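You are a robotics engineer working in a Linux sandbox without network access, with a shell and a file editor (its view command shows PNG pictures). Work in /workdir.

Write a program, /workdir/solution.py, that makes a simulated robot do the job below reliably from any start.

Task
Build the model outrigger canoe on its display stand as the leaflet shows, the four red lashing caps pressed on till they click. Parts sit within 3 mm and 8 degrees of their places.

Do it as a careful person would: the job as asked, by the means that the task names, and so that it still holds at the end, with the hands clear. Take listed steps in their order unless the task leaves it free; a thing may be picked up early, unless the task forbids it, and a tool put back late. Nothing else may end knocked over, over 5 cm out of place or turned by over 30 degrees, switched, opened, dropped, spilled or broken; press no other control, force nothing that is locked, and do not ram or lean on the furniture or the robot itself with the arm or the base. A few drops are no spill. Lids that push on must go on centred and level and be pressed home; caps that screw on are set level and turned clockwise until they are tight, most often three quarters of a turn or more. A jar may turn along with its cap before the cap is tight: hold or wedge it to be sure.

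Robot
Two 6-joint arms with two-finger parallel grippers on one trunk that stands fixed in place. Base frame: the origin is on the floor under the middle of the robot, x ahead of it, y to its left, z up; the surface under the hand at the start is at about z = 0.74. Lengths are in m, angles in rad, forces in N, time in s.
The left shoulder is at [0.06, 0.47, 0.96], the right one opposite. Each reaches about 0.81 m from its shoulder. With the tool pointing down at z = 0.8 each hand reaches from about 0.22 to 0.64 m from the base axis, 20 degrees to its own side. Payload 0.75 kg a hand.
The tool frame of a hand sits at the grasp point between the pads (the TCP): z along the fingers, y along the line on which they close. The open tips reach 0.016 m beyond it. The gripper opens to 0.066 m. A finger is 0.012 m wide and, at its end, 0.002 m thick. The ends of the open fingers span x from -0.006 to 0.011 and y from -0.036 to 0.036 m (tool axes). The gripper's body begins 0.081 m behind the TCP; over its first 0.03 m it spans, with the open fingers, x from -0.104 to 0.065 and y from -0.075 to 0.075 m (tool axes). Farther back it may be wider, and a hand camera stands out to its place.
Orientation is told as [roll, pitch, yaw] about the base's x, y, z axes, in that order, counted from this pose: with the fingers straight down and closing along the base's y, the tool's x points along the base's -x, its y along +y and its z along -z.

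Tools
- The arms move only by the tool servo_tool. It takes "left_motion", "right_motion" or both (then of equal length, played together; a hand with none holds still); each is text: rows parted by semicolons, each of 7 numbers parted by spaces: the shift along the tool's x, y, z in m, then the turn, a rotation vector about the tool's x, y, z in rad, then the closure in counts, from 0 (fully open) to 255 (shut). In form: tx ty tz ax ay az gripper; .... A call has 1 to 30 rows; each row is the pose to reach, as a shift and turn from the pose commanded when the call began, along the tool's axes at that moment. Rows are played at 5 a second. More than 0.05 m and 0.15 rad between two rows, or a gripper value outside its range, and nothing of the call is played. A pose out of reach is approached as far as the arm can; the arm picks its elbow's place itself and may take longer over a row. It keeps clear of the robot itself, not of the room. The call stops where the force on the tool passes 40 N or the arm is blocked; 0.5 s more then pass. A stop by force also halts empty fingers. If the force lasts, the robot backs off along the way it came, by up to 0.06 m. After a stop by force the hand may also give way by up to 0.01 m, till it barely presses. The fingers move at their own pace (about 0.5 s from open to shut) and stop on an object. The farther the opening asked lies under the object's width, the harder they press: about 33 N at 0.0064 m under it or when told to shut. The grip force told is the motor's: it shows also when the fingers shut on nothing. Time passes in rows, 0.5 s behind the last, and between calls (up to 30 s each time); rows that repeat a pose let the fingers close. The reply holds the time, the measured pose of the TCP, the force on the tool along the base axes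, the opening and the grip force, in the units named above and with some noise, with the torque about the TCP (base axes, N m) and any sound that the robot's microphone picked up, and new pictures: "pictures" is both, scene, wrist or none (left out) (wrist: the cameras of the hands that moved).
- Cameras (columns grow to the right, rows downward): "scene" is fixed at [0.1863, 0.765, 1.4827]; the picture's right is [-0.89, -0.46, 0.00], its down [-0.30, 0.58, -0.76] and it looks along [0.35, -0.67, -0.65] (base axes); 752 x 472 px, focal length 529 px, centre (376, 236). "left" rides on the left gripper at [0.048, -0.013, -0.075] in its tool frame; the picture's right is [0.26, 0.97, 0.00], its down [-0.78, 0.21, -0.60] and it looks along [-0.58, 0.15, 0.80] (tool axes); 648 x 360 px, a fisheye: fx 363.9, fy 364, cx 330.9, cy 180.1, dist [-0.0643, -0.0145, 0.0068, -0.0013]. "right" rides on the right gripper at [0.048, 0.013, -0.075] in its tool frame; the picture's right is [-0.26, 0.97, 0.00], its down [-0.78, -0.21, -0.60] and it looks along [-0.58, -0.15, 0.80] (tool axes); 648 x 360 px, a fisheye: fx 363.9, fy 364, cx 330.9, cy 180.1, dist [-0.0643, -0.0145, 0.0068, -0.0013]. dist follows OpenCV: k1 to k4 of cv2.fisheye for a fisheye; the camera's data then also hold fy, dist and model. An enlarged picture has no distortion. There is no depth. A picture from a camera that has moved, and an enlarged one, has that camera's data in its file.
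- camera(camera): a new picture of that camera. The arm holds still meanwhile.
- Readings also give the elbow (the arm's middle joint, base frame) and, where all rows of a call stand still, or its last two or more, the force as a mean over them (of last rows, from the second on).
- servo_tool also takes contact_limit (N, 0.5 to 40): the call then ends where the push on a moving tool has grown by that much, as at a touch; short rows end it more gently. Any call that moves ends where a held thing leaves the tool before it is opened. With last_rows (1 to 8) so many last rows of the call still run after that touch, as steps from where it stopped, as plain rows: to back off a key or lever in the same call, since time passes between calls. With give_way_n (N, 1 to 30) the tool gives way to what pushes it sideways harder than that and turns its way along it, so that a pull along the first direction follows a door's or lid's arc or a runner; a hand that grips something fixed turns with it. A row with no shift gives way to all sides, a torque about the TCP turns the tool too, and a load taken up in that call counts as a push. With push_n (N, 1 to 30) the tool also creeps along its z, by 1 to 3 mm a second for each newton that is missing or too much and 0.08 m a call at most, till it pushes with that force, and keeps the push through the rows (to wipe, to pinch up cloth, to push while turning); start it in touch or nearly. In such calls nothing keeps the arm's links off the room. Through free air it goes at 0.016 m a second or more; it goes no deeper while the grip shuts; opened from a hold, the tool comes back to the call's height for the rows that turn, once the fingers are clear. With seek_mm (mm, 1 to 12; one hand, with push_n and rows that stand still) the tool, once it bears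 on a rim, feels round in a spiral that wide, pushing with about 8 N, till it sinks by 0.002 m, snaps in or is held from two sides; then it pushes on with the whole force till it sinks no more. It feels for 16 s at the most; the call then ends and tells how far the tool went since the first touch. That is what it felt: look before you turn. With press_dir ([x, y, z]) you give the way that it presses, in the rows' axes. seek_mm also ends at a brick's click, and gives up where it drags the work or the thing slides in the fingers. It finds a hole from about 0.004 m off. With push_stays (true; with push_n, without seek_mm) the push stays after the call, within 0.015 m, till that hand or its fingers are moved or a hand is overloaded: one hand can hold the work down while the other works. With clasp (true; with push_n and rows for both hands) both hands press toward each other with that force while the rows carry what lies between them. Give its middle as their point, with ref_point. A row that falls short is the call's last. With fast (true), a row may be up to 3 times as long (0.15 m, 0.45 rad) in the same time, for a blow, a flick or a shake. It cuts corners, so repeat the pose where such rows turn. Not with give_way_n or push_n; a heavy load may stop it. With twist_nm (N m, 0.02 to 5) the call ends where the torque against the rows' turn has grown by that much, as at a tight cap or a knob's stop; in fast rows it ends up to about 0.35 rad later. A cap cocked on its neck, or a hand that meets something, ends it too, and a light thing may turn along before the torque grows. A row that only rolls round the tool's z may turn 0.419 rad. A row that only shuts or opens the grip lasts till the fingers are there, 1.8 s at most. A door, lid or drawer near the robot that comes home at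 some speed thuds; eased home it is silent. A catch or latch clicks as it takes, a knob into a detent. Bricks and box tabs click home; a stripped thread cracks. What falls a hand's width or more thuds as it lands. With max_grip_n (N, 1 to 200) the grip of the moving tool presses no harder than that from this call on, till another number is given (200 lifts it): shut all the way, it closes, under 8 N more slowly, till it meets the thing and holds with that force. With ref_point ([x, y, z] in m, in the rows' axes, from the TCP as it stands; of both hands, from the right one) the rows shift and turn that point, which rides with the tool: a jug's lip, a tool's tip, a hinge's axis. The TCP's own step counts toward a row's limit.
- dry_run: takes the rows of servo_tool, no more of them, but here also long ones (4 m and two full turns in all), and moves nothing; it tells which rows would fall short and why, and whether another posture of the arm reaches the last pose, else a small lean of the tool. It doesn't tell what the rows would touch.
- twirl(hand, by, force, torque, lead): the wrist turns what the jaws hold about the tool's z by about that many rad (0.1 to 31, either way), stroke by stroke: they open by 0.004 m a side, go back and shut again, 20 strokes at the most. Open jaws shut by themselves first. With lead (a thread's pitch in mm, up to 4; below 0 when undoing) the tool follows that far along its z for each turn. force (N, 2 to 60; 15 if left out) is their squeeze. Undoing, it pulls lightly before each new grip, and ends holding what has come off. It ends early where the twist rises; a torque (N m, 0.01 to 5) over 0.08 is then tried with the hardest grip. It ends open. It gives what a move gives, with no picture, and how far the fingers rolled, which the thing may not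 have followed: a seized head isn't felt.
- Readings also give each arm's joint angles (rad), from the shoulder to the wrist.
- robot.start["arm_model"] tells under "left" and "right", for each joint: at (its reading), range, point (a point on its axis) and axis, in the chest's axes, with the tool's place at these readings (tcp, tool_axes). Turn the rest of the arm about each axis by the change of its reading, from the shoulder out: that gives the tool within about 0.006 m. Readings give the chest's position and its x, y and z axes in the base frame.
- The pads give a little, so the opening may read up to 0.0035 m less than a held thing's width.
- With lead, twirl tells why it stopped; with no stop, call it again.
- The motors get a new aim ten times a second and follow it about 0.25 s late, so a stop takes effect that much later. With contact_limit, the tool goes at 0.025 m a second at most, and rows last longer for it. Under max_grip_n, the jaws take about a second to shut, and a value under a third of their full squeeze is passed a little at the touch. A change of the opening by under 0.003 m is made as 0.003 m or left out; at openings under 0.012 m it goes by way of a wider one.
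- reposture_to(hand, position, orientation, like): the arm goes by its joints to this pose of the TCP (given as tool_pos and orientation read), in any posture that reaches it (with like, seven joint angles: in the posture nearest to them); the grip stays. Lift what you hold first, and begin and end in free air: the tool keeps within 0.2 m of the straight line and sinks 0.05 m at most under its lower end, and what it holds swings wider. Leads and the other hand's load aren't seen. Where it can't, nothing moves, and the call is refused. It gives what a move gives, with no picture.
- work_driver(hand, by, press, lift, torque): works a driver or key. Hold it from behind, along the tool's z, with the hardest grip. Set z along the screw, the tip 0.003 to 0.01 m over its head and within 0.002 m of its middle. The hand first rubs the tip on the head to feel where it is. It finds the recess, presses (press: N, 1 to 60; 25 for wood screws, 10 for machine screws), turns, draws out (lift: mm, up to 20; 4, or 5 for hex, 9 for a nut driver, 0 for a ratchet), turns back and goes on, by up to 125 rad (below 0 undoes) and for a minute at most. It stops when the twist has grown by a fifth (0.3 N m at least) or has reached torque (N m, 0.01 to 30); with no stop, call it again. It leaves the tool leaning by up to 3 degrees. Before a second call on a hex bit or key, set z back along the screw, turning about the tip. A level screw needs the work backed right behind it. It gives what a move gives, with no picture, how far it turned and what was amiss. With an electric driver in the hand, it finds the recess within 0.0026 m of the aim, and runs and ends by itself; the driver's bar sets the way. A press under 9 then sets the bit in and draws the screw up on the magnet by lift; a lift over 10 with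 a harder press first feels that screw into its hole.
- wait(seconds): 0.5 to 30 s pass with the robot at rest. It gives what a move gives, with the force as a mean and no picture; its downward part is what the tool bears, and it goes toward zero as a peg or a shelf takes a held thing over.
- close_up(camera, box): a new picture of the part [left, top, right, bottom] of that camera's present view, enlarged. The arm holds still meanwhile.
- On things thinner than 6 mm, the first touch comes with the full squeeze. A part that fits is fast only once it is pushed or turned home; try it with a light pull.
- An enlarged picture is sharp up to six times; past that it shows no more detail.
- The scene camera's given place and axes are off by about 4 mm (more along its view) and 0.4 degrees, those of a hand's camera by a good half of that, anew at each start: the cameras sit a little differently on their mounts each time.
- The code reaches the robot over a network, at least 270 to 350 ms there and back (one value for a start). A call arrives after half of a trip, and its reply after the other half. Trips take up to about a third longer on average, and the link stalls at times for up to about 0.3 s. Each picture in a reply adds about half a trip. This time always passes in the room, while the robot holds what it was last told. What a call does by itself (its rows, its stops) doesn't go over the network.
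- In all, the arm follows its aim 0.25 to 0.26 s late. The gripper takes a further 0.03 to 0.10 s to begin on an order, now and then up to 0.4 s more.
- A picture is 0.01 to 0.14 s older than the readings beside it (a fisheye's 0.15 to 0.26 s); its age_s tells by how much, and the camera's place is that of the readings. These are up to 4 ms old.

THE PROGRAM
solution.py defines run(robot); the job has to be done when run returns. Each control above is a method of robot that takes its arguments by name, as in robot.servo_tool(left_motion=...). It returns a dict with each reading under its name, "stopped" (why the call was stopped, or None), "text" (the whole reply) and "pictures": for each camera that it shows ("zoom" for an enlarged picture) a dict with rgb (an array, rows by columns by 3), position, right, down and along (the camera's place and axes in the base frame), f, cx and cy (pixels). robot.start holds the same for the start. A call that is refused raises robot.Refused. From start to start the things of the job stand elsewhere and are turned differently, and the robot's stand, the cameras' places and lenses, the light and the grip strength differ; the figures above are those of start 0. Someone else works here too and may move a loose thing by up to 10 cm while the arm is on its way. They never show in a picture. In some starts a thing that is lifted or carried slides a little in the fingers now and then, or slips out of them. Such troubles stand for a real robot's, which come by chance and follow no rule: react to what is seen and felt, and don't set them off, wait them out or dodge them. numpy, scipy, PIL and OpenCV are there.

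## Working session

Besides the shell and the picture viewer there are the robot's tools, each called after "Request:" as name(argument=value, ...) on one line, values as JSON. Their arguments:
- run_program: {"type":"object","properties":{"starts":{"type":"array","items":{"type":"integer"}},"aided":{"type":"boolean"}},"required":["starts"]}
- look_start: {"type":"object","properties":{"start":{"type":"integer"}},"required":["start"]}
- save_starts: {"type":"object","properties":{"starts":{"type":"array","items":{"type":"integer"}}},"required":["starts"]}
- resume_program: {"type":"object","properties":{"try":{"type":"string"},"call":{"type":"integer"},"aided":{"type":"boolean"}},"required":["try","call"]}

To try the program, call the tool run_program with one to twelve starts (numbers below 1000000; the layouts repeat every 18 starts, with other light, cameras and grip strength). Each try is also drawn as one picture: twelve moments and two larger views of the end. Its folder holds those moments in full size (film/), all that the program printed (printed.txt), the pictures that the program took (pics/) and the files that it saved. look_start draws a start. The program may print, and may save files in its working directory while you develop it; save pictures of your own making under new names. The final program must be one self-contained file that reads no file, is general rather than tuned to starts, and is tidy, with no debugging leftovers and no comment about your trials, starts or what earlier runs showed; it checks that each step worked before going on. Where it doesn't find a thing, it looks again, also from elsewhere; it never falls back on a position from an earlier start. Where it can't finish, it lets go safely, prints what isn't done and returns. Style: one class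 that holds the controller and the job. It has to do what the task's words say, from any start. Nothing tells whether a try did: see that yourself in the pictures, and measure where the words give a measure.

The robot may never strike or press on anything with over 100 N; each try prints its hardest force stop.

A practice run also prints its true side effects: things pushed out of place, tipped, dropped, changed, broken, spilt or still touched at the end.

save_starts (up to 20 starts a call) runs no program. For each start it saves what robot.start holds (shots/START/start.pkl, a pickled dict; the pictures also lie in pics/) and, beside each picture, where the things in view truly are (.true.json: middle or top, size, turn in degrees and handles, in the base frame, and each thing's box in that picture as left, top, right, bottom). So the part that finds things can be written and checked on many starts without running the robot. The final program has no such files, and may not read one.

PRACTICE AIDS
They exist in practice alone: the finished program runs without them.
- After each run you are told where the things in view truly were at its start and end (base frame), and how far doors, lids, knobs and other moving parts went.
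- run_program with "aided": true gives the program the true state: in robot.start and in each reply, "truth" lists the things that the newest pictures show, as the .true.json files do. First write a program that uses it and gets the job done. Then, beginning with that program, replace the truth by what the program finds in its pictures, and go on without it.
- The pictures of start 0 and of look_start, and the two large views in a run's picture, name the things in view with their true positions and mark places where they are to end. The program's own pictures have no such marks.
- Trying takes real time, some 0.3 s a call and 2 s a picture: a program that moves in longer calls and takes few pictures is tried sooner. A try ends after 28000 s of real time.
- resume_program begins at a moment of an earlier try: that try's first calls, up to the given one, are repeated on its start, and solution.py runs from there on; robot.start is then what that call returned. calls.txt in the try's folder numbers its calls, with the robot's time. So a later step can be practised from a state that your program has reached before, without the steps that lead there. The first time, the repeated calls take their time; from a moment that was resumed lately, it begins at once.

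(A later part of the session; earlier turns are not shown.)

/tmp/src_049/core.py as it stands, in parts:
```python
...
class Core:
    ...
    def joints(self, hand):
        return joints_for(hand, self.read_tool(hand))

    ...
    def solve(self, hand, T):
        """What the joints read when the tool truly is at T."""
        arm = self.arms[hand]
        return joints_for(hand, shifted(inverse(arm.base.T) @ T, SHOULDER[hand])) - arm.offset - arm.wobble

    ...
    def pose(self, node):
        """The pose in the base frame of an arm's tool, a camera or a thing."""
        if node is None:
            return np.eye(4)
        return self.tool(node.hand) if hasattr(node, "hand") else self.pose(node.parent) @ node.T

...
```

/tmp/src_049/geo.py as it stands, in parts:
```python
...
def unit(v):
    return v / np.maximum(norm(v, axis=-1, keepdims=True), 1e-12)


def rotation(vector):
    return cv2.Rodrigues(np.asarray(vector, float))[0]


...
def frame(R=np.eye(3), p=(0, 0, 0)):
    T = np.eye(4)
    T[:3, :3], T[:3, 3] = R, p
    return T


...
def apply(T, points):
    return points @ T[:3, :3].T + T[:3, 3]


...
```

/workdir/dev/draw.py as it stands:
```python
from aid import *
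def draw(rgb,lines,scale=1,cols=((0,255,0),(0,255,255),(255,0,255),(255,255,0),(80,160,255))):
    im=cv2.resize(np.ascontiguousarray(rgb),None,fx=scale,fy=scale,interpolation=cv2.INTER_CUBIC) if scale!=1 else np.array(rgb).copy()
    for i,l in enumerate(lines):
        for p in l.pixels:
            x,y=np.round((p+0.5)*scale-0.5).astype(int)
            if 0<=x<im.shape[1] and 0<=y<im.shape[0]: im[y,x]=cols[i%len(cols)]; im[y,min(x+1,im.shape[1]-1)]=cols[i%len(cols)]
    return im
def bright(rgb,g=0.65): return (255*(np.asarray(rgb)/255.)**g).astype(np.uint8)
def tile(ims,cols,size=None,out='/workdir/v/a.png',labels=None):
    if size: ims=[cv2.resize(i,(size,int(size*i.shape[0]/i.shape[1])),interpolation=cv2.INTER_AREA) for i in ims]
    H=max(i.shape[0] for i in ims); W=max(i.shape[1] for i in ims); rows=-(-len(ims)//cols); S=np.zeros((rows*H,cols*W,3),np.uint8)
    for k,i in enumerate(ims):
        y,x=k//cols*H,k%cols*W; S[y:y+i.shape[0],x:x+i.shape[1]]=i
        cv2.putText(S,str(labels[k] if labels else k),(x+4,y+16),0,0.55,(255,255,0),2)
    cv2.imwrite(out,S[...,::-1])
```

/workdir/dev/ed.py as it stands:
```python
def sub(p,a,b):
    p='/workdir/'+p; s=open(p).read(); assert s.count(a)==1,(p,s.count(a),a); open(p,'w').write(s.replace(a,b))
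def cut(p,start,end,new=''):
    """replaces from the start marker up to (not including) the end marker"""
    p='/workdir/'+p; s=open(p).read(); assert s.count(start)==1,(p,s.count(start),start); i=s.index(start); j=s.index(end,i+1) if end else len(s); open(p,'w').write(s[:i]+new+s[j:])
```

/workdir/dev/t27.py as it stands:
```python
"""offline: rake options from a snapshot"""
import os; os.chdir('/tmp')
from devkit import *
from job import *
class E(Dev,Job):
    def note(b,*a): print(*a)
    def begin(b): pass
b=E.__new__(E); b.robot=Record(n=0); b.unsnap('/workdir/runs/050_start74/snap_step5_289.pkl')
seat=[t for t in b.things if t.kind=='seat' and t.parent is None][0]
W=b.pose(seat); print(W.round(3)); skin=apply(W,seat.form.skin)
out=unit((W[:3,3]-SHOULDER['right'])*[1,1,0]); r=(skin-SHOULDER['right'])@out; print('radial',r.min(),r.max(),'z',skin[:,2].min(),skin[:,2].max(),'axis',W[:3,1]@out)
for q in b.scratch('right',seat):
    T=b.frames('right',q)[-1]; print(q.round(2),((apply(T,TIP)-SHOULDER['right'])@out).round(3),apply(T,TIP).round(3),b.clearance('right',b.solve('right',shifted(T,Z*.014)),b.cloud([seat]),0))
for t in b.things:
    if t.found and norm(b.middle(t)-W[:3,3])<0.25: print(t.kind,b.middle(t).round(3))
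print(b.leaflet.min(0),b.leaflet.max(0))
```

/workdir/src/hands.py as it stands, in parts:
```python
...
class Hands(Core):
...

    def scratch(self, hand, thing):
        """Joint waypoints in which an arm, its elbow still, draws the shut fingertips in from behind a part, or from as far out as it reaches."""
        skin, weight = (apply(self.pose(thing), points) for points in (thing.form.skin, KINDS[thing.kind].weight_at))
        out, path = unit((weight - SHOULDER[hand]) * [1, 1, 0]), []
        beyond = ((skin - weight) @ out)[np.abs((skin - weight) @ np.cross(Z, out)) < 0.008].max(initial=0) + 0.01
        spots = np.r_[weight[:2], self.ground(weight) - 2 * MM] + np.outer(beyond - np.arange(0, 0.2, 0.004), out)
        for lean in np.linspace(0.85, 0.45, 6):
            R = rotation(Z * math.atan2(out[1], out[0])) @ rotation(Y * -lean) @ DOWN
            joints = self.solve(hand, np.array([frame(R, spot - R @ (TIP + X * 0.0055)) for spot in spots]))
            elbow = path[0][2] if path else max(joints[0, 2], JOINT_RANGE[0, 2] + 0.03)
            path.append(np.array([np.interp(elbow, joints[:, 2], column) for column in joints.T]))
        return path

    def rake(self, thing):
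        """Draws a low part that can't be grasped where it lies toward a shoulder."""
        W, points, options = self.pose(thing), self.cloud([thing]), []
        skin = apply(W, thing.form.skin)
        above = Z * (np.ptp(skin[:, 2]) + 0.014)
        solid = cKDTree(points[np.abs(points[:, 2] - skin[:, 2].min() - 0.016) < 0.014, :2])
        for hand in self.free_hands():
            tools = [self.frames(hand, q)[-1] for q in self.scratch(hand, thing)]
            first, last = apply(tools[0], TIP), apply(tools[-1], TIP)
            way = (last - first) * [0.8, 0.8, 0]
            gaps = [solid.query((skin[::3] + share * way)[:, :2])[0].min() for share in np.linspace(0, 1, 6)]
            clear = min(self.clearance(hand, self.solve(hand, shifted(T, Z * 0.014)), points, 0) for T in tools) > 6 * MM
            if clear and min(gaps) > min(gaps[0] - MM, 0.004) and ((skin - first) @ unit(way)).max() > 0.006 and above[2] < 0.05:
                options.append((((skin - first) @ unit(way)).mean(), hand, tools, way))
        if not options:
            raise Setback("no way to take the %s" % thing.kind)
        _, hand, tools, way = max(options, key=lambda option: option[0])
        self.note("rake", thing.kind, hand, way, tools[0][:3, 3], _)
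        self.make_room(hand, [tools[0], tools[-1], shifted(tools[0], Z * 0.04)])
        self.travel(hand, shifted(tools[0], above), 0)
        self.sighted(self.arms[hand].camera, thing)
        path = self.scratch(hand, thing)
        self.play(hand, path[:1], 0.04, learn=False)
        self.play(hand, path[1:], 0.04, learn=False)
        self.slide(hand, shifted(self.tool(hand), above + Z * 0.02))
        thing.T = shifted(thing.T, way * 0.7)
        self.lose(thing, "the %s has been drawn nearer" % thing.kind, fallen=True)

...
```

```bash
cd /workdir; export OMP_NUM_THREADS=1 OPENBLAS_NUM_THREADS=1; export PYTHONPATH=$PYTHONPATH:/workdir/dev; python - <<'E'
from ed import *
cut('src/hands.py','    def scratch(self, hand, thing):','    def rake(self, thing):','''    def scratch(self, hand, thing):
        """Joint waypoints in which an arm, its elbow still, draws the shut fingertips in from behind a part, or from as far out as it reaches.

        The flatter the hand lies, the farther it reaches, and the higher the tips have to be for its camera to clear the table.
        """
        skin, weight = (apply(self.pose(thing), points) for points in (thing.form.skin, KINDS[thing.kind].weight_at))
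        out, ground, stretched = unit((weight - SHOULDER[hand]) * [1, 1, 0]), self.ground(weight) - 2 * MM, JOINT_RANGE[0, 2] + 0.03
        beyond = ((skin - weight) @ out)[np.abs((skin - weight) @ np.cross(Z, out)) < 0.008].max(initial=0) + 0.01

        def postures(lean):
            R = rotation(Z * math.atan2(out[1], out[0])) @ rotation(Y * -lean) @ DOWN
            spots = np.r_[weight[:2], ground + 0.1 * max(0, lean - 0.85)] + np.outer(beyond - np.arange(0, 0.2, 0.004), out)
            return self.solve(hand, np.array([frame(R, spot - R @ (TIP + X * 0.0055)) for spot in spots]))

        leans = np.linspace(0.85, 0.85 + np.clip(10 * (skin[:, 2].max() - ground - 4 * MM), 0, 0.19), 6)
        flattest = next((lean for lean in leans if postures(lean)[0, 2] > stretched), leans[-1])
        elbow = max(postures(flattest)[0, 2], stretched)
        return [np.array([np.interp(elbow, joints[:, 2], column) for column in joints.T]) for joints in map(postures, np.arange(flattest, 0.44, -0.08))]

''')
E
sed -n '/def scratch/,/def uncover/p' src/hands.py | tail -32; python dev/t27.py
```

```text
        elbow = max(postures(flattest)[0, 2], stretched)
        return [np.array([np.interp(elbow, joints[:, 2], column) for column in joints.T]) for joints in map(postures, np.arange(flattest, 0.44, -0.08))]

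    def rake(self, thing):
        """Draws a low part that can't be grasped where it lies toward a shoulder."""
        W, points, options = self.pose(thing), self.cloud([thing]), []
        skin = apply(W, thing.form.skin)
        above = Z * (np.ptp(skin[:, 2]) + 0.014)
        solid = cKDTree(points[np.abs(points[:, 2] - skin[:, 2].min() - 0.016) < 0.014, :2])
        for hand in self.free_hands():
            tools = [self.frames(hand, q)[-1] for q in self.scratch(hand, thing)]
            first, last = apply(tools[0], TIP), apply(tools[-1], TIP)
            way = (last - first) * [0.8, 0.8, 0]
            gaps = [solid.query((skin[::3] + share * way)[:, :2])[0].min() for share in np.linspace(0, 1, 6)]
            clear = min(self.clearance(hand, self.solve(hand, shifted(T, Z * 0.014)), points, 0) for T in tools) > 6 * MM
            if clear and min(gaps) > min(gaps[0] - MM, 0.004) and ((skin - first) @ unit(way)).max() > 0.006 and above[2] < 0.05:
                options.append((((skin - first) @ unit(way)).mean(), hand, tools, way))
        if not options:
            raise Setback("no way to take the %s" % thing.kind)
        _, hand, tools, way = max(options, key=lambda option: option[0])
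        self.note("rake", thing.kind, hand, way, tools[0][:3, 3], _)
        self.make_room(hand, [tools[0], tools[-1], shifted(tools[0], Z * 0.04)])
        self.travel(hand, shifted(tools[0], above), 0)
        self.sighted(self.arms[hand].camera, thing)
        path = self.scratch(hand, thing)
        self.play(hand, path[:1], 0.04, learn=False)
        self.play(hand, path[1:], 0.04, learn=False)
        self.slide(hand, shifted(self.tool(hand), above + Z * 0.02))
        thing.T = shifted(thing.T, way * 0.7)
        self.lose(thing, "the %s has been drawn nearer" % thing.kind, fallen=True)

    def uncover(self, thing):
[[-0.855  0.518 -0.014  0.733]
 [-0.518 -0.855 -0.005 -0.112]
 [-0.014  0.003  1.     0.74 ]
 [ 0.     0.     0.     1.   ]]
radial 0.7536799362456447 0.7704832264550414 z 0.7398327802802019 0.7616011616749468 axis 0.05584352712018621
[0.49 1.36 0.5  0.02 0.27 0.02] 0.777 [ 0.746 -0.106  0.762] 0.019779728723906213
[0.49 1.35 0.5  0.02 0.36 0.02] 0.768 [ 0.738 -0.11   0.753] 0.020302160389480076
[0.49 1.34 0.5  0.02 0.45 0.02] 0.758 [ 0.729 -0.114  0.745] 0.020806716200223455
[0.49 1.33 0.5  0.02 0.54 0.01] 0.747 [ 0.72  -0.119  0.742] 0.017993668296124143
[0.49 1.31 0.5  0.03 0.64 0.01] 0.736 [ 0.71  -0.125  0.742] 0.01799608127123742
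[0.49 1.29 0.5  0.03 0.74 0.01] 0.723 [ 0.698 -0.131  0.741] 0.017989545135727703
[0.49 1.28 0.5  0.03 0.84 0.01] 0.709 [ 0.686 -0.137  0.741] 0.017994617958626336
[0.49 1.26 0.5  0.03 0.93 0.01] 0.694 [ 0.673 -0.144  0.741] 0.0179924385898812
boom [ 0.584 -0.219  0.75 ]
boom [ 0.568 -0.265  0.75 ]
seat [ 0.733 -0.112  0.751]
cap [ 0.685 -0.284  0.748]
cap [ 0.513 -0.15   0.748]
[ 0.788 -0.388  0.745] [0.96  0.084 0.995]
```

```bash
cd /workdir; awk '/----- 20 small/{f=1} f' runs/050_start91/log.txt | cut -c1-190 | head -150
```

```text
[1095 1984s] ----- 20 small_sail
[1095 1984s] plan 5.96 left [ 0.  0. 37.] [ 0.612  0.612 -0.5  ] handover
[1098 1998s]   sighted small_sail [0.771]
[1100 2001s]   sighted small_sail [0.757 0.787 0.764]
[1102 2004s] grip small_sail left 9.6 10.1
[1108 2022s]   REGAIN small_sail [0.73 0.71] [0.73 0.73] [ -0.4  -0.4  -0.6  -6.3  -7.6 -45.3]
[1110 2030s]   sighted small_sail [0.579]
[1112 2032s]   sighted small_sail [0.591 0.748 0.85 ]
[1117 2039s] grip small_sail right 6.1 6.7
[1121 2049s] plan 2.53 right [  0.   0. 137.] [-0.407  0.    -0.914] None
[1126 2066s]   REGAIN small_sail [0.4  0.71] [0.4  0.69] [ -0.2  -0.8  -6.1 -18.4  57.   42.2]
[1128 2066s]   insp [0.14 0.86] [0.7  0.12] rel [-7.4 -7.  24.2 -1.9  3.6  2.2]
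[1132 2072s]   REGAIN small_sail [0.39 0.67] [0.49 0.66] [  2.2   1.4  -0.9   2.1   8.2 -25.4]
[1134 2072s]   insp [0.33 0.83] [0.66 0.3 ] rel [ 1.4  1.3 37.1  0.2  0.4 -1.1]
[1138 2079s]   REGAIN small_sail [0.44 0.65] [0.46 0.65] [ 0.1  0.4 -1.8  8.6  0.7  5.9]
[1140 2079s]   insp [0.19 0.83] [0.65 0.29] rel [ 1.5 -0.7 27.4  0.  -0.2  0.6]
[1144 2089s]   REGAIN small_sail [0.46 0.51] [0.39 0.71] [ 0.3  0.3 -1.5  2.8  1.8 -2.6]
[1146 2089s]   insp [0.19 0.82] [0.67 0.29] rel [ 0.5 -2.2 27.2 -0.5 -0.   0.3]
[1150 2098s]   REGAIN small_sail [0.45 0.51] [0.49 0.72] [ -3.3  -0.5  12.    1.  -76.   65.2]
[1152 2098s]   insp [ nan 0.79] [0.6 0.8] rel [ 6.2 -0.4 54.1  0.3 -4.   3.7]
[1156 2106s]   insp [ nan 0.84] [0.66 0.77] rel [-1.5 -2.5 17.9 -0.8  0.5 -0.3]
[1159 2112s]   trimmed 3 [-0.1 -0.3  0.   0.  -0.9  0.5] 8.8
[1162 2113s]   insp [ nan 0.87] [0.68 0.77] rel [-0.2 -0.5 15.9 -0.9  0.  -1. ]
[1162 2113s]   down 10.5 [ 0.8  0.9 15.8 -0.5  0.  -0.8] 15.9
[1164 2113s]   insp [ nan 0.86] [0.69 0.78] rel [-0.4 -0.8 16.  -1.3  0.7 -0.9]
[1166 2113s]   insp [ nan 0.86] [0.69 0.78] rel [-1.  -1.8 16.4 -1.6  0.4 -1.1]
[1171 2122s]   REGAIN small_sail [0.49 0.7 ] [0.55 0.72] [ -1.4  -0.5  -0.3  -2.5 -11.9  19.9]
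[1173 2122s]   insp [nan 0.7] [0.66 0.8 ] rel [ 0.5 -1.3 34.4 -0.1 -0.7  1.2]
[1176 2126s]   insp [ nan 0.65] [0.71 0.8 ] rel [-0.  -2.1 35.4 -0.2 -0.5  1.2]
[1180 2130s]   insp [ nan 0.79] [0.66 0.79] rel [-0.  -0.7 16.9 -0.2  0.   0. ]
[1181 2133s]   trimmed 1 [-0.5  0.   0.   0.2 -0.1 -0.6] 4.5
[1184 2134s]   insp [ nan 0.87] [0.7  0.79] rel [ 0.1  2.1 16.7  0.3 -0.1  0.6]
[1184 2134s]   down 10.5 [-0.5  1.9 16.8  0.3  0.   0.7] 16.7
[1186 2134s]   insp [ nan 0.86] [0.69 0.78] rel [-0.2  1.8 16.9  0.   0.   0.9]
[1188 2134s]   insp [ nan 0.87] [0.69 0.79] rel [-0.5  1.3 17.1 -0.1 -0.3  0.8]
[1193 2143s]   REGAIN small_sail [0.46 0.73] [0.5  0.76] [-1.1 -0.9  0.1 15.2 -9.6 10. ]
[1195 2143s]   insp [ nan 0.73] [0.68 0.8 ] rel [ 2.9 -2.2 34.5  0.4 -0.9  0.6]
[1198 2148s]   insp [nan 0.7] [0.69 0.81] rel [ 2.1 -2.7 36.1  0.4 -0.7  0.6]
[1202 2152s]   insp [ nan 0.86] [0.7 0.8] rel [-0.4  0.  19.7  0.   0.   0.1]
[1204 2156s]   trimmed 2 [ 0.5  0.6  0.   0.4 -0.5  0.2] 6.7
[1207 2157s]   insp [ nan 0.87] [0.66 0.78] rel [-0.2  0.4 17.  -0.2 -0.6 -0.4]
[1207 2157s]   down 10.5 [-0.9  0.8 16.6 -0.2  0.  -0.3] 17.0
[1210 2161s]   insp [ nan 0.87] [0.66 0.79] rel [ 0.1  0.9 16.9  0.3 -0.3 -0.1]
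[1210 2161s]   wiggle 1 [-2.   1.4 16.3  0.4  0.3 -0. ] 16.9
[1213 2166s]   insp [ nan 0.87] [0.64 0.79] rel [ 0.9 -0.  16.8  0.1 -0.4 -0.2]
[1213 2166s]   wiggle 1.8 [-1.2  0.6 16.3  0.2  0.2 -0.1] 16.8
[1216 2170s]   insp [ nan 0.87] [0.64 0.8 ] rel [ 1.   0.3 16.8  0.1 -0.6  0.1]
[1216 2170s]   wiggle 2.6 [-1.1  0.7 16.1  0.2  0.1  0.2] 16.8
[1218 2170s]   insp [ nan 0.86] [0.66 0.79] rel [ 0.6 -0.4 17.2 -0.1 -0.4  2. ]
[1220 2170s]   insp [ nan 0.87] [0.68 0.78] rel [ 0.3 -0.9 17.5 -0.2 -0.2  2.6]
[1221 2176s] SETBACK Setback('the small_sail did not go in')
[1221 2176s] recheck hull
[1224 2179s]   insp [0.8  0.56] [0.79 0.6 ] rel [-0.  -1.2 -0.2 -1.3  0.2  0.1]
[1224 2179s] plan 5.75 right [  0.   0. 137.] [-0.407  0.    -0.914] None
[1228 2186s]   REGAIN small_sail [0.58 0.78] [0.56 0.78] [ -0.7  -0.1  -0.8  25.9 -22.  -16.6]
[1230 2186s]   insp [ nan 0.85] [0.69 0.74] rel [-0.5  4.4 39.9  0.6 -0.9 -1.1]
[1233 2193s]   insp [ nan 0.87] [0.68 0.85] rel [-1.1  6.2 41.8  1.2 -0.7 -0.9]
[1237 2197s]   insp [ nan 0.87] [0.65 0.84] rel [-0.9 -0.1 18.1 -0.   0.1 -0.2]
[1243 2207s]   trimmed 6 [-0.5 -0.4  0.   0.  -0.4  0.2] 5.5
[1246 2208s]   insp [ nan 0.87] [0.63 0.84] rel [-1.5  0.9 17.1 -0.2  0.  -0.6]
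[1246 2208s]   down 10.5 [-0.6  1.2 16.2 -0.2  0.2 -0.4] 17.1
[1249 2212s]   insp [ nan 0.87] [0.64 0.84] rel [-0.8  0.2 16.9  0.1 -0.  -0.4]
[1249 2212s]   wiggle 1 [-0.9  1.  16.4  0.2  0.2 -0.3] 16.9
[1252 2217s]   insp [ nan 0.87] [0.64 0.83] rel [-0.5  0.7 16.8  0.  -0.2 -0.1]
[1252 2217s]   wiggle 1.8 [-0.8  1.6 16.3  0.2  0.2  0. ] 16.8
[1255 2221s]   insp [ nan 0.87] [0.63 0.83] rel [ 0.9  1.4 16.6  0.2 -0.4 -0.1]
[1255 2221s]   wiggle 2.6 [-0.5  2.4 16.4  0.4  0.2 -0. ] 16.6
[1257 2221s]   insp [ nan 0.87] [0.66 0.82] rel [-0.6 -0.4 17.2 -0.6  0.1 -0.6]
[1259 2221s]   insp [ nan 0.87] [0.67 0.84] rel [-1.6 -1.3 18.  -0.7  0.2 -0.9]
[1264 2231s]   REGAIN small_sail [0.54 0.75] [0.42 0.78] [  1.4   0.4  -1.6  20.1 -12.7   8.5]
[1266 2231s]   insp [ nan 0.86] [0.64 0.79] rel [ 5.4  1.1 30.7  0.4 -1.1  0.3]
[1269 2236s]   insp [ nan 0.87] [0.66 0.79] rel [ 5.2  0.2 31.9  0.1 -0.9  0.2]
[1273 2240s]   insp [ nan 0.87] [0.65 0.78] rel [-0.2 -1.4 17.6 -0.4  0.1 -0.1]
[1274 2243s]   trimmed 1 [ 0.2 -0.9  0.   0.2 -0.4 -0.3] 7.3
[1277 2244s]   insp [ nan 0.87] [0.68 0.78] rel [-1.3 -0.3 16.6 -0.4  0.4  0.1]
[1277 2244s]   down 10.5 [-0.4  1.  16.5 -0.1  0.2  0.2] 16.6
[1280 2248s]   insp [ nan 0.87] [0.66 0.79] rel [-1.  -0.2 16.4  0.   0.6 -0.3]
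[1280 2248s]   wiggle 1 [-0.8  1.4 16.5  0.3  0.2 -0.1] 16.4
[1283 2252s]   insp [ nan 0.86] [0.67 0.79] rel [-1.  -0.2 16.4 -0.   0.8 -0.5]
[1283 2252s]   wiggle 1.8 [-0.4  1.  16.6  0.2  0.2 -0.2] 16.4
[1286 2257s]   insp [ nan 0.86] [0.68 0.79] rel [-2.4  0.7 16.4 -0.   0.9 -0.4]
[1286 2257s]   wiggle 2.6 [-1.1  2.3 16.6  0.3  0.2 -0.1] 16.4
[1288 2257s]   insp [ nan 0.86] [0.67 0.79] rel [-3.  -0.6 16.8 -0.4  1.2  1.1]
[1290 2257s]   insp [ nan 0.86] [0.7 0.8] rel [-3.4 -1.5 17.3 -0.7  1.4  1.2]
[1295 2265s]   REGAIN small_sail [0.56 0.78] [0.56 0.77] [ -0.5   0.   -0.6  25.5 -21.2 -18.4]
[1297 2265s]   insp [ nan 0.85] [0.65 0.8 ] rel [ 1.   4.  35.3  1.  -1.2 -1.5]
[1300 2270s]   insp [ nan 0.87] [0.68 0.8 ] rel [ 0.1  3.7 37.3  1.  -1.1 -1.5]
[1304 2274s]   insp [ nan 0.86] [0.67 0.78] rel [-0.5  0.  17.2 -0.4  0.1 -0.4]
[1309 2282s]   trimmed 5 [-0.4  0.7  0.   0.3 -0.3  0.1] 3.9
[1312 2283s]   insp [ nan 0.87] [0.66 0.79] rel [-0.1 -0.8 17.  -0.2 -0.1 -0.2]
[1312 2283s]   down 10.5 [ 0.3  1.2 16.7 -0.1 -0.  -0.1] 17.0
[1315 2288s]   insp [ nan 0.87] [0.66 0.8 ] rel [-0.1 -0.5 16.7  0.1  0.1 -0.4]
[1315 2288s]   wiggle 1 [-0.6  1.7 16.7  0.4  0.2 -0.2] 16.7
[1318 2292s]   insp [ nan 0.87] [0.63 0.78] rel [-0.3 -0.4 16.6  0.1  0.2 -0.3]
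[1318 2292s]   wiggle 1.8 [-0.3  1.9 16.6  0.5  0.2 -0.1] 16.6
[1321 2297s]   insp [ nan 0.87] [0.64 0.79] rel [-0.5 -1.1 16.7 -0.1  0.2 -0.2]
[1321 2297s]   wiggle 2.6 [-0.8  1.3 16.6  0.2  0.2 -0.1] 16.7
[1323 2297s]   insp [ nan 0.87] [0.67 0.8 ] rel [-1.5 -2.2 16.8 -0.5  1.1  1.1]
[1325 2297s]   insp [ nan 0.87] [0.68 0.8 ] rel [-1.9 -3.2 17.3 -0.7  1.2  1.6]
[1326 2303s] SETBACK Setback('the small_sail did not go in')
[1326 2303s] recheck hull
[1329 2306s]   insp [0.76 0.63] [0.79 0.56] rel [-0.5 -1.4 -0.4 -1.8  0.1  0.5]
[1329 2306s] plan 8.86 right [  0.   0. 137.] [-0.407  0.    -0.914] None
[1333 2314s]   REGAIN small_sail [0.57 0.74] [0.54 0.75] [ -1.8  -0.2  -0.5  24.2 -13.8 -16.5]
[1335 2314s]   insp [ nan 0.86] [0.68 0.81] rel [-1.5  2.7 33.7 -0.3 -0.5 -1.3]
[1338 2321s]   insp [ nan 0.87] [0.67 0.64] rel [-1.3  3.1 33.1 -0.1 -0.6 -1.1]
[1342 2325s]   insp [ nan 0.86] [0.66 0.77] rel [ 0.8 -1.8 17.9 -0.2 -0.1 -0.1]
[1343 2328s]   trimmed 1 [ 0.2  0.7  0.   0.3 -0.3 -0.2] 5.9
[1346 2329s]   insp [ nan 0.86] [0.7  0.76] rel [ 0.6 -0.1 16.  -0.3 -0.   0.1]
[1346 2329s]   down 10.5 [ 0.8  0.5 15.2 -0.2 -0.1  0.1] 16.0
[1349 2334s]   insp [ nan 0.86] [0.69 0.77] rel [ 0.2 -0.3 15.9  0.1  0.3 -0.2]
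[1349 2334s]   wiggle 1 [-0.1  0.3 14.8  0.2  0.2 -0.2] 15.9
[1352 2338s]   insp [ nan 0.85] [0.69 0.77] rel [-0.7  0.3 15.9  0.1  0.2 -0.1]
[1352 2338s]   wiggle 1.8 [-0.9  0.8 15.   0.2  0.1 -0. ] 15.9
[1355 2342s]   insp [ nan 0.85] [0.68 0.75] rel [-1.3  1.  15.8  0.1  0.5  0.1]
[1355 2342s]   wiggle 2.6 [-0.8  1.3 15.   0.2  0.2  0.1] 15.8
[1357 2342s]   insp [ nan 0.84] [0.71 0.78] rel [-1.7 -0.5 16.5 -0.4  0.7  1.3]
[1359 2342s]   insp [ nan 0.84] [0.72 0.77] rel [-2.1 -1.8 17.1 -0.8  0.8  1.6]
[1364 2351s]   REGAIN small_sail [0.55 0.79] [0.57 0.8 ] [ -0.4  -0.   -1.1  14.4 -16.5 -28.2]
[1366 2351s]   insp [ nan 0.85] [0.67 0.78] rel [ 1.7  0.2 32.3  0.3 -1.  -2. ]
[1369 2357s]   insp [ nan 0.86] [0.68 0.81] rel [ 1.3  1.7 33.   0.8 -0.8 -1.7]
[1373 2361s]   insp [ nan 0.87] [0.67 0.8 ] rel [-0.  -1.2 18.2 -0.2 -0.3  0.2]
[1377 2368s]   trimmed 4 [-0.4 -0.   0.   0.7 -0.1 -0.3] 6.4
[1380 2369s]   insp [ nan 0.87] [0.64 0.81] rel [-1.   0.5 16.4 -0.2 -0.4  0.2]
[1380 2369s]   down 10.5 [ 0.1  0.8 15.6 -0.  -0.3  0.2] 16.4
[1383 2374s]   insp [ nan 0.87] [0.64 0.83] rel [-0.9  0.6 16.2 -0.1 -0.   0. ]
[1383 2374s]   wiggle 1 [-0.2  1.3 15.5  0.1  0.1  0.2] 16.2
[1386 2378s]   insp [ nan 0.87] [0.64 0.83] rel [-1.   1.2 16.1 -0.   0.1 -0. ]
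[1386 2378s]   wiggle 1.8 [-0.2  1.7 15.3  0.3  0.1  0.1] 16.1
[1389 2382s]   insp [ nan 0.87] [0.63 0.82] rel [-0.4  0.8 16.1 -0.1 -0.1  0. ]
[1389 2382s]   wiggle 2.6 [ 0.   1.2 15.2  0.2  0.1  0.2] 16.1
[1391 2382s]   insp [ nan 0.86] [0.61 0.81] rel [-1.7 -0.7 16.7 -0.6  0.6 -0.5]
[1393 2382s]   insp [ nan 0.87] [0.65 0.81] rel [-2.7 -1.7 17.4 -0.9  0.7 -0.3]
[1398 2392s]   REGAIN small_sail [0.56 0.72] [0.52 0.71] [ 1.  -0.1 -1.9 23.1 -8.7 28.1]
[1400 2392s]   insp [ nan 0.86] [0.63 0.78] rel [ 1.7  3.5 36.8  1.5 -0.5  1. ]
[1403 2399s]   insp [ nan 0.86] [0.57 0.73] rel [ 2.2  3.8 39.9  1.6 -0.6  0.9]
[1407 2403s]   insp [ nan 0.86] [0.54 0.76] rel [ 0.8 -1.7 17.4 -0.4 -0.1 -0.3]
[1414 2414s]   trimmed 6 [-0.2  0.2  0.   0.5 -0.2 -1. ] 9.4
[1417 2415s]   insp [ nan 0.85] [0.53 0.76] rel [ 0.1  0.7 15.9 -0.1 -0.4  1.2]
[1417 2415s]   down 10.5 [ 0.7  0.8 16.  -0.2 -0.3  1.1] 15.9
[1420 2420s]   insp [ nan 0.86] [0.55 0.77] rel [-0.9  1.3 15.8  0.4  0.6  0.2]
[1420 2420s]   wiggle 1 [-1.   1.  16.3  0.3  0.2  0.1] 15.8
[1423 2424s]   insp [ nan 0.86] [0.55 0.75] rel [-1.   1.4 15.7  0.5  0.7 -0. ]
[1423 2424s]   wiggle 1.8 [-1.4  1.3 16.4  0.4  0.4 -0.1] 15.7
[1426 2429s]   insp [ nan 0.86] [0.54 0.77] rel [ 0.2  1.8 15.7  0.3  0.5 -0.1]
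[1426 2429s]   wiggle 2.6 [-0.1  2.  16.6  0.3  0.1 -0.1] 15.7
[1428 2429s]   insp [ nan 0.86] [0.51 0.78] rel [ 0.   0.8 17.2 -0.1  0.6  0.5]
[1430 2429s]   insp [ nan 0.86] [0.55 0.78] rel [-0.1  0.  17.3 -0.3  0.7  0.8]
[1431 2435s] SETBACK Setback('the small_sail did not go in')
[1431 2435s] recheck hull
```

```bash
cd /workdir/dev; export OMP_NUM_THREADS=1; python devkit.py 050_start91 "[1149,1150,1155,1156,1161,1162,1170,1171,1183,1184,1206,1207]" 4 480; cd ..; awk '/----- 20 small/{f=1} f' runs/050_start91/log.txt | cut -c1-190 | sed -n 151,260p
```

```text
[1434 2438s]   insp [0.77 0.67] [0.81 0.54] rel [-0.3 -1.5 -0.3 -2.1  0.   0.5]
[1434 2438s] plan 9.39 right [  0.   0. 137.] [-0.407  0.    -0.914] handover
[1439 2456s]   REGAIN small_sail [0.76 0.52] [0.75 0.57] [ -0.1   0.6  -3.9  19.5 -13.3  -4.1]
[1441 2464s]   sighted small_sail [0.724]
[1443 2466s]   sighted small_sail [0.706 0.804 0.725]
[1447 2472s] grip small_sail left 9.6 10.1
[1451 2483s] plan 7.19 left [ 0.  0. 37.] [-0.672  0.672  0.309] handover
[1455 2492s]   REGAIN small_sail [0.71 0.74] [0.72 0.73] [-0.3 -0.8  0.2 -6.7 -1.8 46.7]
[1457 2498s]   sighted small_sail [0.726]
[1459 2501s]   sighted small_sail [0.719 0.639 0.811]
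[1461 2504s] grip small_sail right 6.1 6.7
[1465 2513s] plan 5.09 right [  0.   0. 137.] [-0.866  0.    -0.5  ] None
[1470 2529s]   REGAIN small_sail [0.65 0.79] [0.68 0.77] [  0.9   1.5  -0.2   3.6  -7.6 -12.5]
[1472 2529s]   insp [ nan 0.71] [0.56 0.82] rel [ 1.  -5.  29.4 -1.7 -0.1 -1. ]
[1475 2536s]   insp [ nan 0.73] [0.54 0.81] rel [ 1.3 -5.3 28.  -1.9 -0.2 -1.1]
[1479 2540s]   insp [ nan 0.72] [0.53 0.82] rel [ 1.5 -0.9 16.8 -0.3 -0.5  0.2]
[1481 2544s]   trimmed 2 [-0.6  0.5  0.   0.3 -0.  -0.2] 3.5
[1484 2546s]   insp [ nan 0.64] [0.62 0.76] rel [ 0.1 -0.4 11.1 -0.5 -0.7  0.4]
[1484 2546s]   down 10.5 [ 1.3  0.1 11.1 -0.2 -0.5  0.3] 11.1
[1487 2548s]   insp [ nan 0.66] [0.64 0.82] rel [ 0.  -0.4  5.  -0.6 -0.2  0.1]
[1487 2548s]   down 6.5 [ 0.3 -0.6  5.1 -0.2 -0.3 -0. ] 5.0
[1490 2551s]   insp [ nan 0.73] [0.67 0.8 ] rel [ 0.2 -0.5  0.8 -0.6 -0.4  0.2]
[1490 2551s]   down 2.5 [ 0.3 -0.5  0.6 -0.2 -0.2  0.1] 0.8
[1492 2551s]   insp [ nan 0.66] [0.65 0.8 ] rel [ 0.2 -0.7 -0.1 -0.5 -0.6 -1.9]
[1496 2557s]   REGAIN small_sail [0.63 0.66] [0.62 0.66] [ 0.4  1.1 -1.3  8.6 79.7 21.9]
[1498 2557s]   insp [0.6  0.67] [0.68 0.79] rel [-0.7 -0.1 -0.9 -0.1  4.4 -0.4]
[1498 2557s] recheck float
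[1498 2557s] recheck hull
[1502 2576s]   insp [0.69 0.45] [0.38 0.63] rel [-0.9  0.7 -2.  -1.7 -0.4 -0.3]
[1504 2576s]   REGAIN hull [0.74 0.69] [0.74 0.71] [-1.  -0.9  1.7 27.1 13.5 15.5]
[1506 2576s]   insp [0.6  0.47] [0.76 0.68] rel [-0.7 -0.8 -0.6 -0.2  0.1  0.5]
[1510 2586s]   insp [0.77 0.63] [0.7  0.49] rel [-0.2 -1.4 -0.5 -1.5 -0.   0.4]
[1514 2595s] review seat 0.77 [-0.2 -0.1 -0.4  0.3 -0.7 -0.1]
[1515 2595s] review seat 0.69 [-0.4 -0.4 -0.3  0.1  0.3 -0.1]
[1516 2595s] review seat 0.85 [-0.4 -0.3 -0.3 -0.2 -0.9 -0.3]
[1517 2595s] review boom 0.67 [-0.8  0.   0.1 -1.1 -3.3 -0.3]
[1518 2595s] review boom 0.67 [-1.   0.1  0.6 -1.2 -0.4  0.4]
[1519 2595s] review cap 0.71 [-0.9  0.2 -1.1  0.8 -0.7 -0.3]
[1520 2595s] review cap 0.8 [-0.6  0.3 -1.4  0.8  0.4 -0.2]
[1521 2595s] review cap 0.8 [-0.4 -0.5 -1.2  1.5 -0.   0.7]
[1522 2595s] review cap 0.8 [-0.4 -0.5 -0.4  0.8  0.   0.4]
[1523 2595s] review platform 0.76 [ 0.2  0.6  0.3  0.7 -0.2 -0.3]
[1524 2595s] review tiki 0.74 [-0.2  0.2  0.8 -0.6  0.2  1.5]
[1525 2595s] review drum 0.79 [-0.7 -0.1  0.4 -0.4  0.1 -1.1]
[1526 2595s] review stern 0.62 [ 2.   0.6 -0.3 -0.1  3.6 -0.2]
[1527 2595s] review paddle 0.64 [ 0.7 -0.3 -1.5 -0.4  0.2  0.1]
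[1528 2595s] review paddle 0.62 [-0.6 -1.  -1.3 -0.6  0.4 -1.2]
[1529 2595s] review large_sail 0.77 [-0.   1.4 -3.1  0.4  3.2 -0.3]
[1530 2595s] review small_sail 0.78 [-0.3  0.9 -1.1 -0.6  4.1 -0.1]
[1534 2615s] review prow 0.82 [-0.8  2.2 -1.6  1.2 -3.6 -0.5]
```

View /workdir/v/a.png

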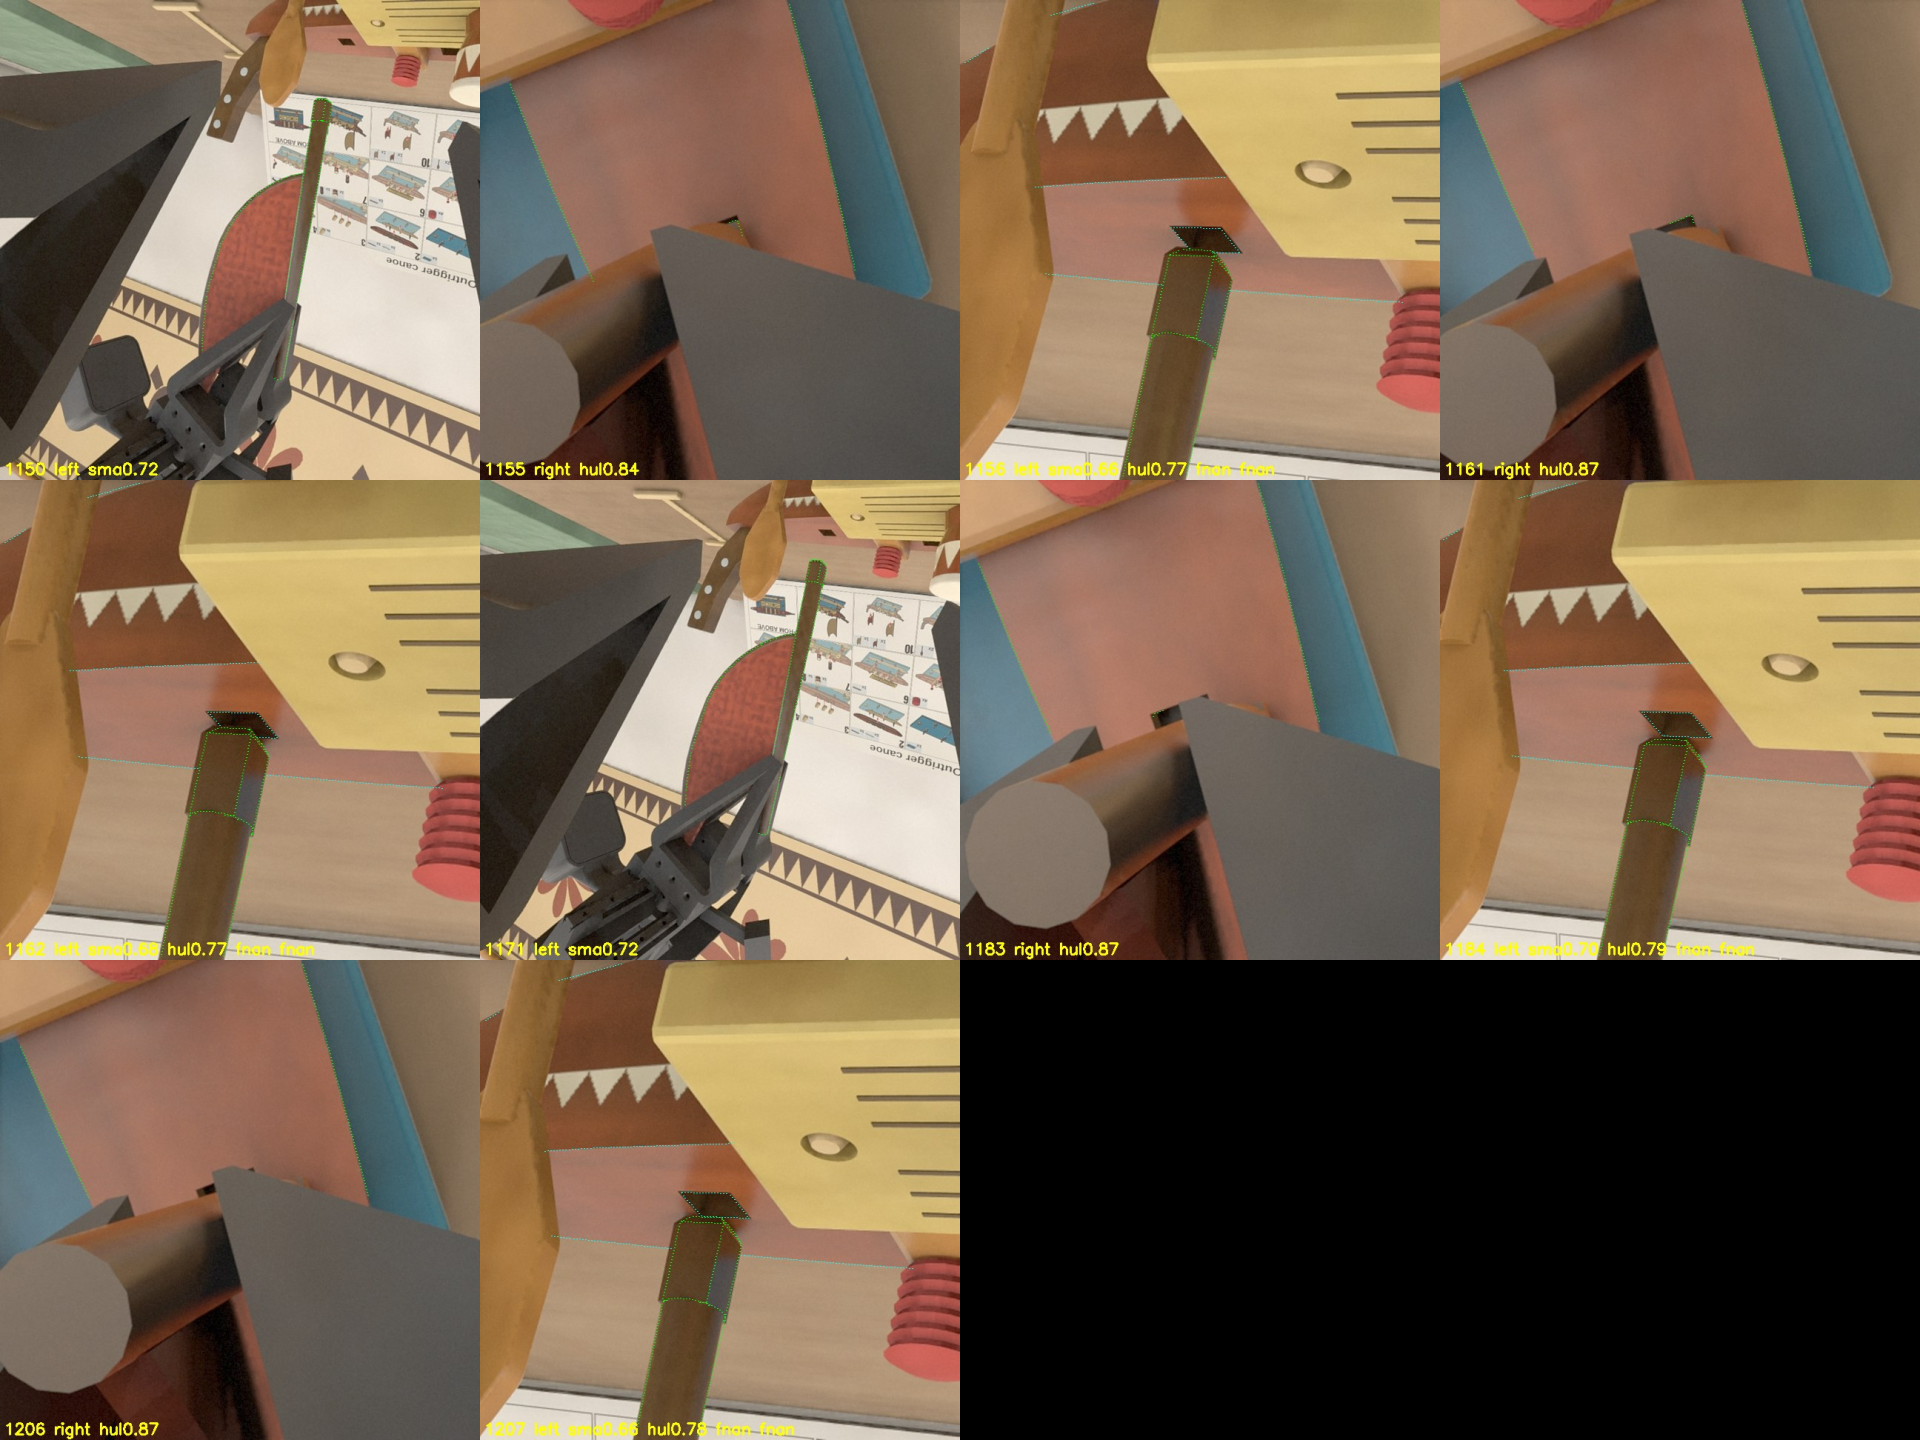

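```bash
cd /workdir; awk '/----- 20 small/{f=1} f' runs/050_start99/log.txt | cut -c1-150 | grep -v "insp\|review" | head -90
```

```text
[1024 1925s] ----- 20 small_sail
[1024 1925s] plan 5.98 left [ 0.  0. 37.] [ 0.612  0.612 -0.5  ] handover
[1027 1940s]   sighted small_sail [0.776]
[1029 1942s]   sighted small_sail [0.752 0.808 0.768]
[1031 1946s] grip small_sail left 9.5 10.1
[1037 1964s]   REGAIN small_sail [0.79 0.68] [0.78 0.65] [ 0.5 -0.3 -0.4 -3.4 -8.4 23.2]
[1040 1976s]   sighted small_sail [0.55]
[1042 1979s]   sighted small_sail [0.598 0.742 0.834]
[1047 1986s] grip small_sail right 6.1 6.7
[1051 1994s] plan 2.53 right [  0.   0. 137.] [-0.407  0.    -0.914] None
[1055 2004s]   REGAIN small_sail [0.62 0.76] [0.51 0.73] [-0.1 -0.5  0.7 -8.7  7.5 92. ]
[1071 2025s]   trimmed 6 [ 0.7  0.1  0.   0.4 -0.6 -0.6] 9.2
[1074 2026s]   down 10.5 [ 0.3 -0.3 13.8 -0.5 -0.4  1.2] 15.4
[1083 2035s]   REGAIN small_sail [0.58 0.75] [0.51 0.74] [ -0.9  -0.   -1.3  -0.6 -11.3  12.9]
[1095 2050s]   trimmed 3 [-0.2  0.1  0.  -0.1 -0.2 -0.2] 4.8
[1098 2051s]   down 10.5 [-0.2  0.9 15.1  0.   0.3  0.2] 16.1
[1107 2059s]   REGAIN small_sail [0.45 0.72] [0.56 0.74] [ -0.3  -0.2  -0.2  -1.6 -12.2  16.2]
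[1123 2081s]   trimmed 6 [ 0.6  2.2  0.   0.7 -0.6 -0.2] 10.1
[1126 2082s]   down 10.5 [-0.9  0.7 15.4 -0.1 -0.2  1.2] 16.6
[1129 2087s]   wiggle 1 [-1.4  0.7 15.8  0.3  0.2 -0.1] 16.4
[1132 2091s]   wiggle 1.8 [-0.4 -0.7 15.5  0.1 -0.1 -0.2] 16.5
[1135 2096s]   wiggle 2.6 [-0.1  1.1 15.6  0.3 -0.1 -0.2] 16.2
[1140 2103s] SETBACK Setback('the small_sail did not go in')
[1140 2103s] recheck hull
[1143 2106s] plan 5.55 right [  0.   0. 137.] [-0.407  0.    -0.914] None
[1147 2113s]   REGAIN small_sail [0.52 0.75] [0.52 0.76] [  0.2   0.6   0.6  26.  -11.   -3.2]
[1156 2123s]   trimmed 0 [ 0.8  0.3  0.   0.2 -0.3  0. ] 4.9
[1159 2125s]   down 10.5 [-0.2  0.1 16.1 -0.1  0.1 -0.1] 17.7
[1162 2130s]   wiggle 1 [-0.3  0.4 16.9  0.2 -0.  -0. ] 17.6
[1165 2134s]   wiggle 1.8 [-1.3  1.6 17.1  0.2  0.1  0.1] 17.3
[1168 2138s]   wiggle 2.6 [-1.7  1.3 17.   0.2  0.3 -0.2] 17.1
[1177 2147s]   REGAIN small_sail [0.54 0.78] [0.53 0.76] [ -1.6  -0.4  -2.9  33.1 -18.3 -14.5]
[1188 2160s]   trimmed 2 [-0.8 -0.5  0.   0.2 -0.  -0.3] 3.3
[1191 2161s]   down 10.5 [-0.3  0.1 15.4  0.  -0.1  0.4] 16.6
[1194 2166s]   wiggle 1 [-2.4  1.2 15.9  0.2  0.3 -0.2] 16.5
[1197 2170s]   wiggle 1.8 [-1.5  1.3 15.9  0.3  0.  -0.1] 16.6
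[1200 2174s]   wiggle 2.6 [-1.1  1.5 15.7  0.3  0.3 -0. ] 16.7
[1209 2183s]   REGAIN small_sail [0.57 0.8 ] [0.53 0.79] [ -1.4  -0.2  -0.8  31.2 -14.7 -10.3]
[1219 2195s]   trimmed 1 [ 0.5 -0.1  0.   0.1 -0.2 -0.4] 6.4
[1222 2196s]   down 10.5 [-1.3  0.6 16.7  0.1  0.2  0.6] 16.9
[1225 2200s]   wiggle 1 [-0.8  0.2 16.6  0.1  0.1 -0. ] 16.6
[1228 2204s]   wiggle 1.8 [-0.8 -0.2 16.6  0.2  0.2 -0.2] 16.7
[1231 2209s]   wiggle 2.6 [-1.7  1.3 16.4  0.1  0.2  0. ] 16.6
[1236 2216s] SETBACK Setback('the small_sail did not go in')
[1236 2216s] recheck hull
[1239 2218s] plan 8.53 right [  0.   0. 137.] [-0.407  0.    -0.914] None
[1243 2225s]   REGAIN small_sail [0.54 0.79] [0.47 0.69] [ -1.9  -0.4   0.   14.8  -6.2 -29.4]
[1253 2239s]   trimmed 1 [ 0.6 -0.1  0.   0.2  0.1 -0.3] 3.1
[1256 2240s]   down 10.5 [-0.3 -0.2 15.3  0.2 -0.2  0.5] 15.9
[1259 2244s]   wiggle 1 [-1.   0.7 15.2  0.4  0.  -0.1] 15.7
[1262 2249s]   wiggle 1.8 [-0.8  1.2 15.5  0.3  0.3  0.1] 15.7
[1265 2253s]   wiggle 2.6 [-0.9  0.9 15.3  0.1  0.1  0.2] 15.8
[1274 2262s]   REGAIN small_sail [0.54 0.76] [0.61 0.75] [ -1.5  -0.5  -0.2  26.4 -20.5 -13.7]
[1285 2276s]   trimmed 2 [-0.2 -0.3  0.   0.2 -0.5  0.1] 8.0
[1288 2277s]   down 10.5 [-0.2  0.7 15.6 -0.3 -0.1 -0.2] 16.6
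[1291 2281s]   wiggle 1 [ 0.1  1.9 15.7  0.3  0.   0. ] 16.3
[1294 2286s]   wiggle 1.8 [-0.2  1.  15.5  0.1  0.1 -0.3] 16.3
[1297 2290s]   wiggle 2.6 [-0.8  1.4 15.5  0.2  0.2  0. ] 16.3
[1306 2299s]   REGAIN small_sail [0.55 0.73] [0.51 0.74] [ -0.8   0.3  -1.2  25.4 -21.6 -10.1]
[1316 2312s]   trimmed 1 [-0.8  0.1  0.   0.  -0.6  0.3] 6.1
[1319 2314s]   down 10.5 [-0.6  0.9 14.  -0.6  0.2 -0.6] 14.9
[1322 2318s]   wiggle 1 [-0.8  1.5 14.3  0.3  0.1 -0. ] 14.6
[1325 2322s]   wiggle 1.8 [-1.2  2.2 14.2  0.2  0.  -0.1] 14.5
[1328 2327s]   wiggle 2.6 [-0.2  0.7 14.   0.2  0.1  0.1] 14.5
[1333 2333s] SETBACK Setback('the small_sail did not go in')
[1333 2333s] recheck hull
[1336 2335s] plan 8.86 right [  0.   0. 137.] [-0.407  0.    -0.914] handover
[1341 2354s]   REGAIN small_sail [0.77 0.46] [0.76 0.56] [ -1.4   0.8  -1.1   4.8 -12.9 -12.4]
[1343 2358s]   sighted small_sail [0.751]
[1345 2361s]   sighted small_sail [0.727 0.778 0.771]
[1347 2365s] grip small_sail left 9.5 10.1
[1351 2374s] plan 6.79 left [ 0.  0. 37.] [-0.    -0.951 -0.309] handover
[1355 2383s]   REGAIN small_sail [0.75 0.72] [0.75 0.72] [ 0.6 -0.5  0.1 -9.   7.2  6.8]
[1357 2390s]   sighted small_sail [0.681]
[1359 2393s]   sighted small_sail [0.709 0.561 0.797]
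[1361 2397s] grip small_sail right 6.0 6.7
[1365 2409s] plan 4.55 right [  0.   0. 137.] [-0.866  0.    -0.5  ] None
[1369 2421s]   REGAIN small_sail [0.69 0.82] [0.73 0.81] [ 1.8  1.8 -1.2  7.9  2.4  8.9]
[1380 2437s]   trimmed 2 [-0.7  0.2  0.   0.1 -0.2  0.1] 4.4
[1383 2438s]   down 10.5 [ 1.3 -0.3  9.9 -0.3 -0.4 -0. ] 10.8
[1386 2441s]   down 6.5 [-0.2  0.3  6.3 -0.2 -0.   0. ] 6.8
[1389 2444s]   down 2.5 [ 0.5  0.5  1.8  0.1 -0.2 -0.3] 3.0
[1392 2447s]   down -1.5 [-0.1  0.5  0.6  0.2 -0.  -0.2] 1.4
[1395 2451s]   wiggle 1 [ 0.5  1.4 -1.4  0.1 -0.2  0. ] -1.2
[1401 2458s]   REGAIN small_sail [0.67 0.65] [0.69 0.56] [ 0.7 -0.1  1.9 -2.  66.  14.2]
[1403 2458s] recheck float
[1403 2458s] recheck hull
```

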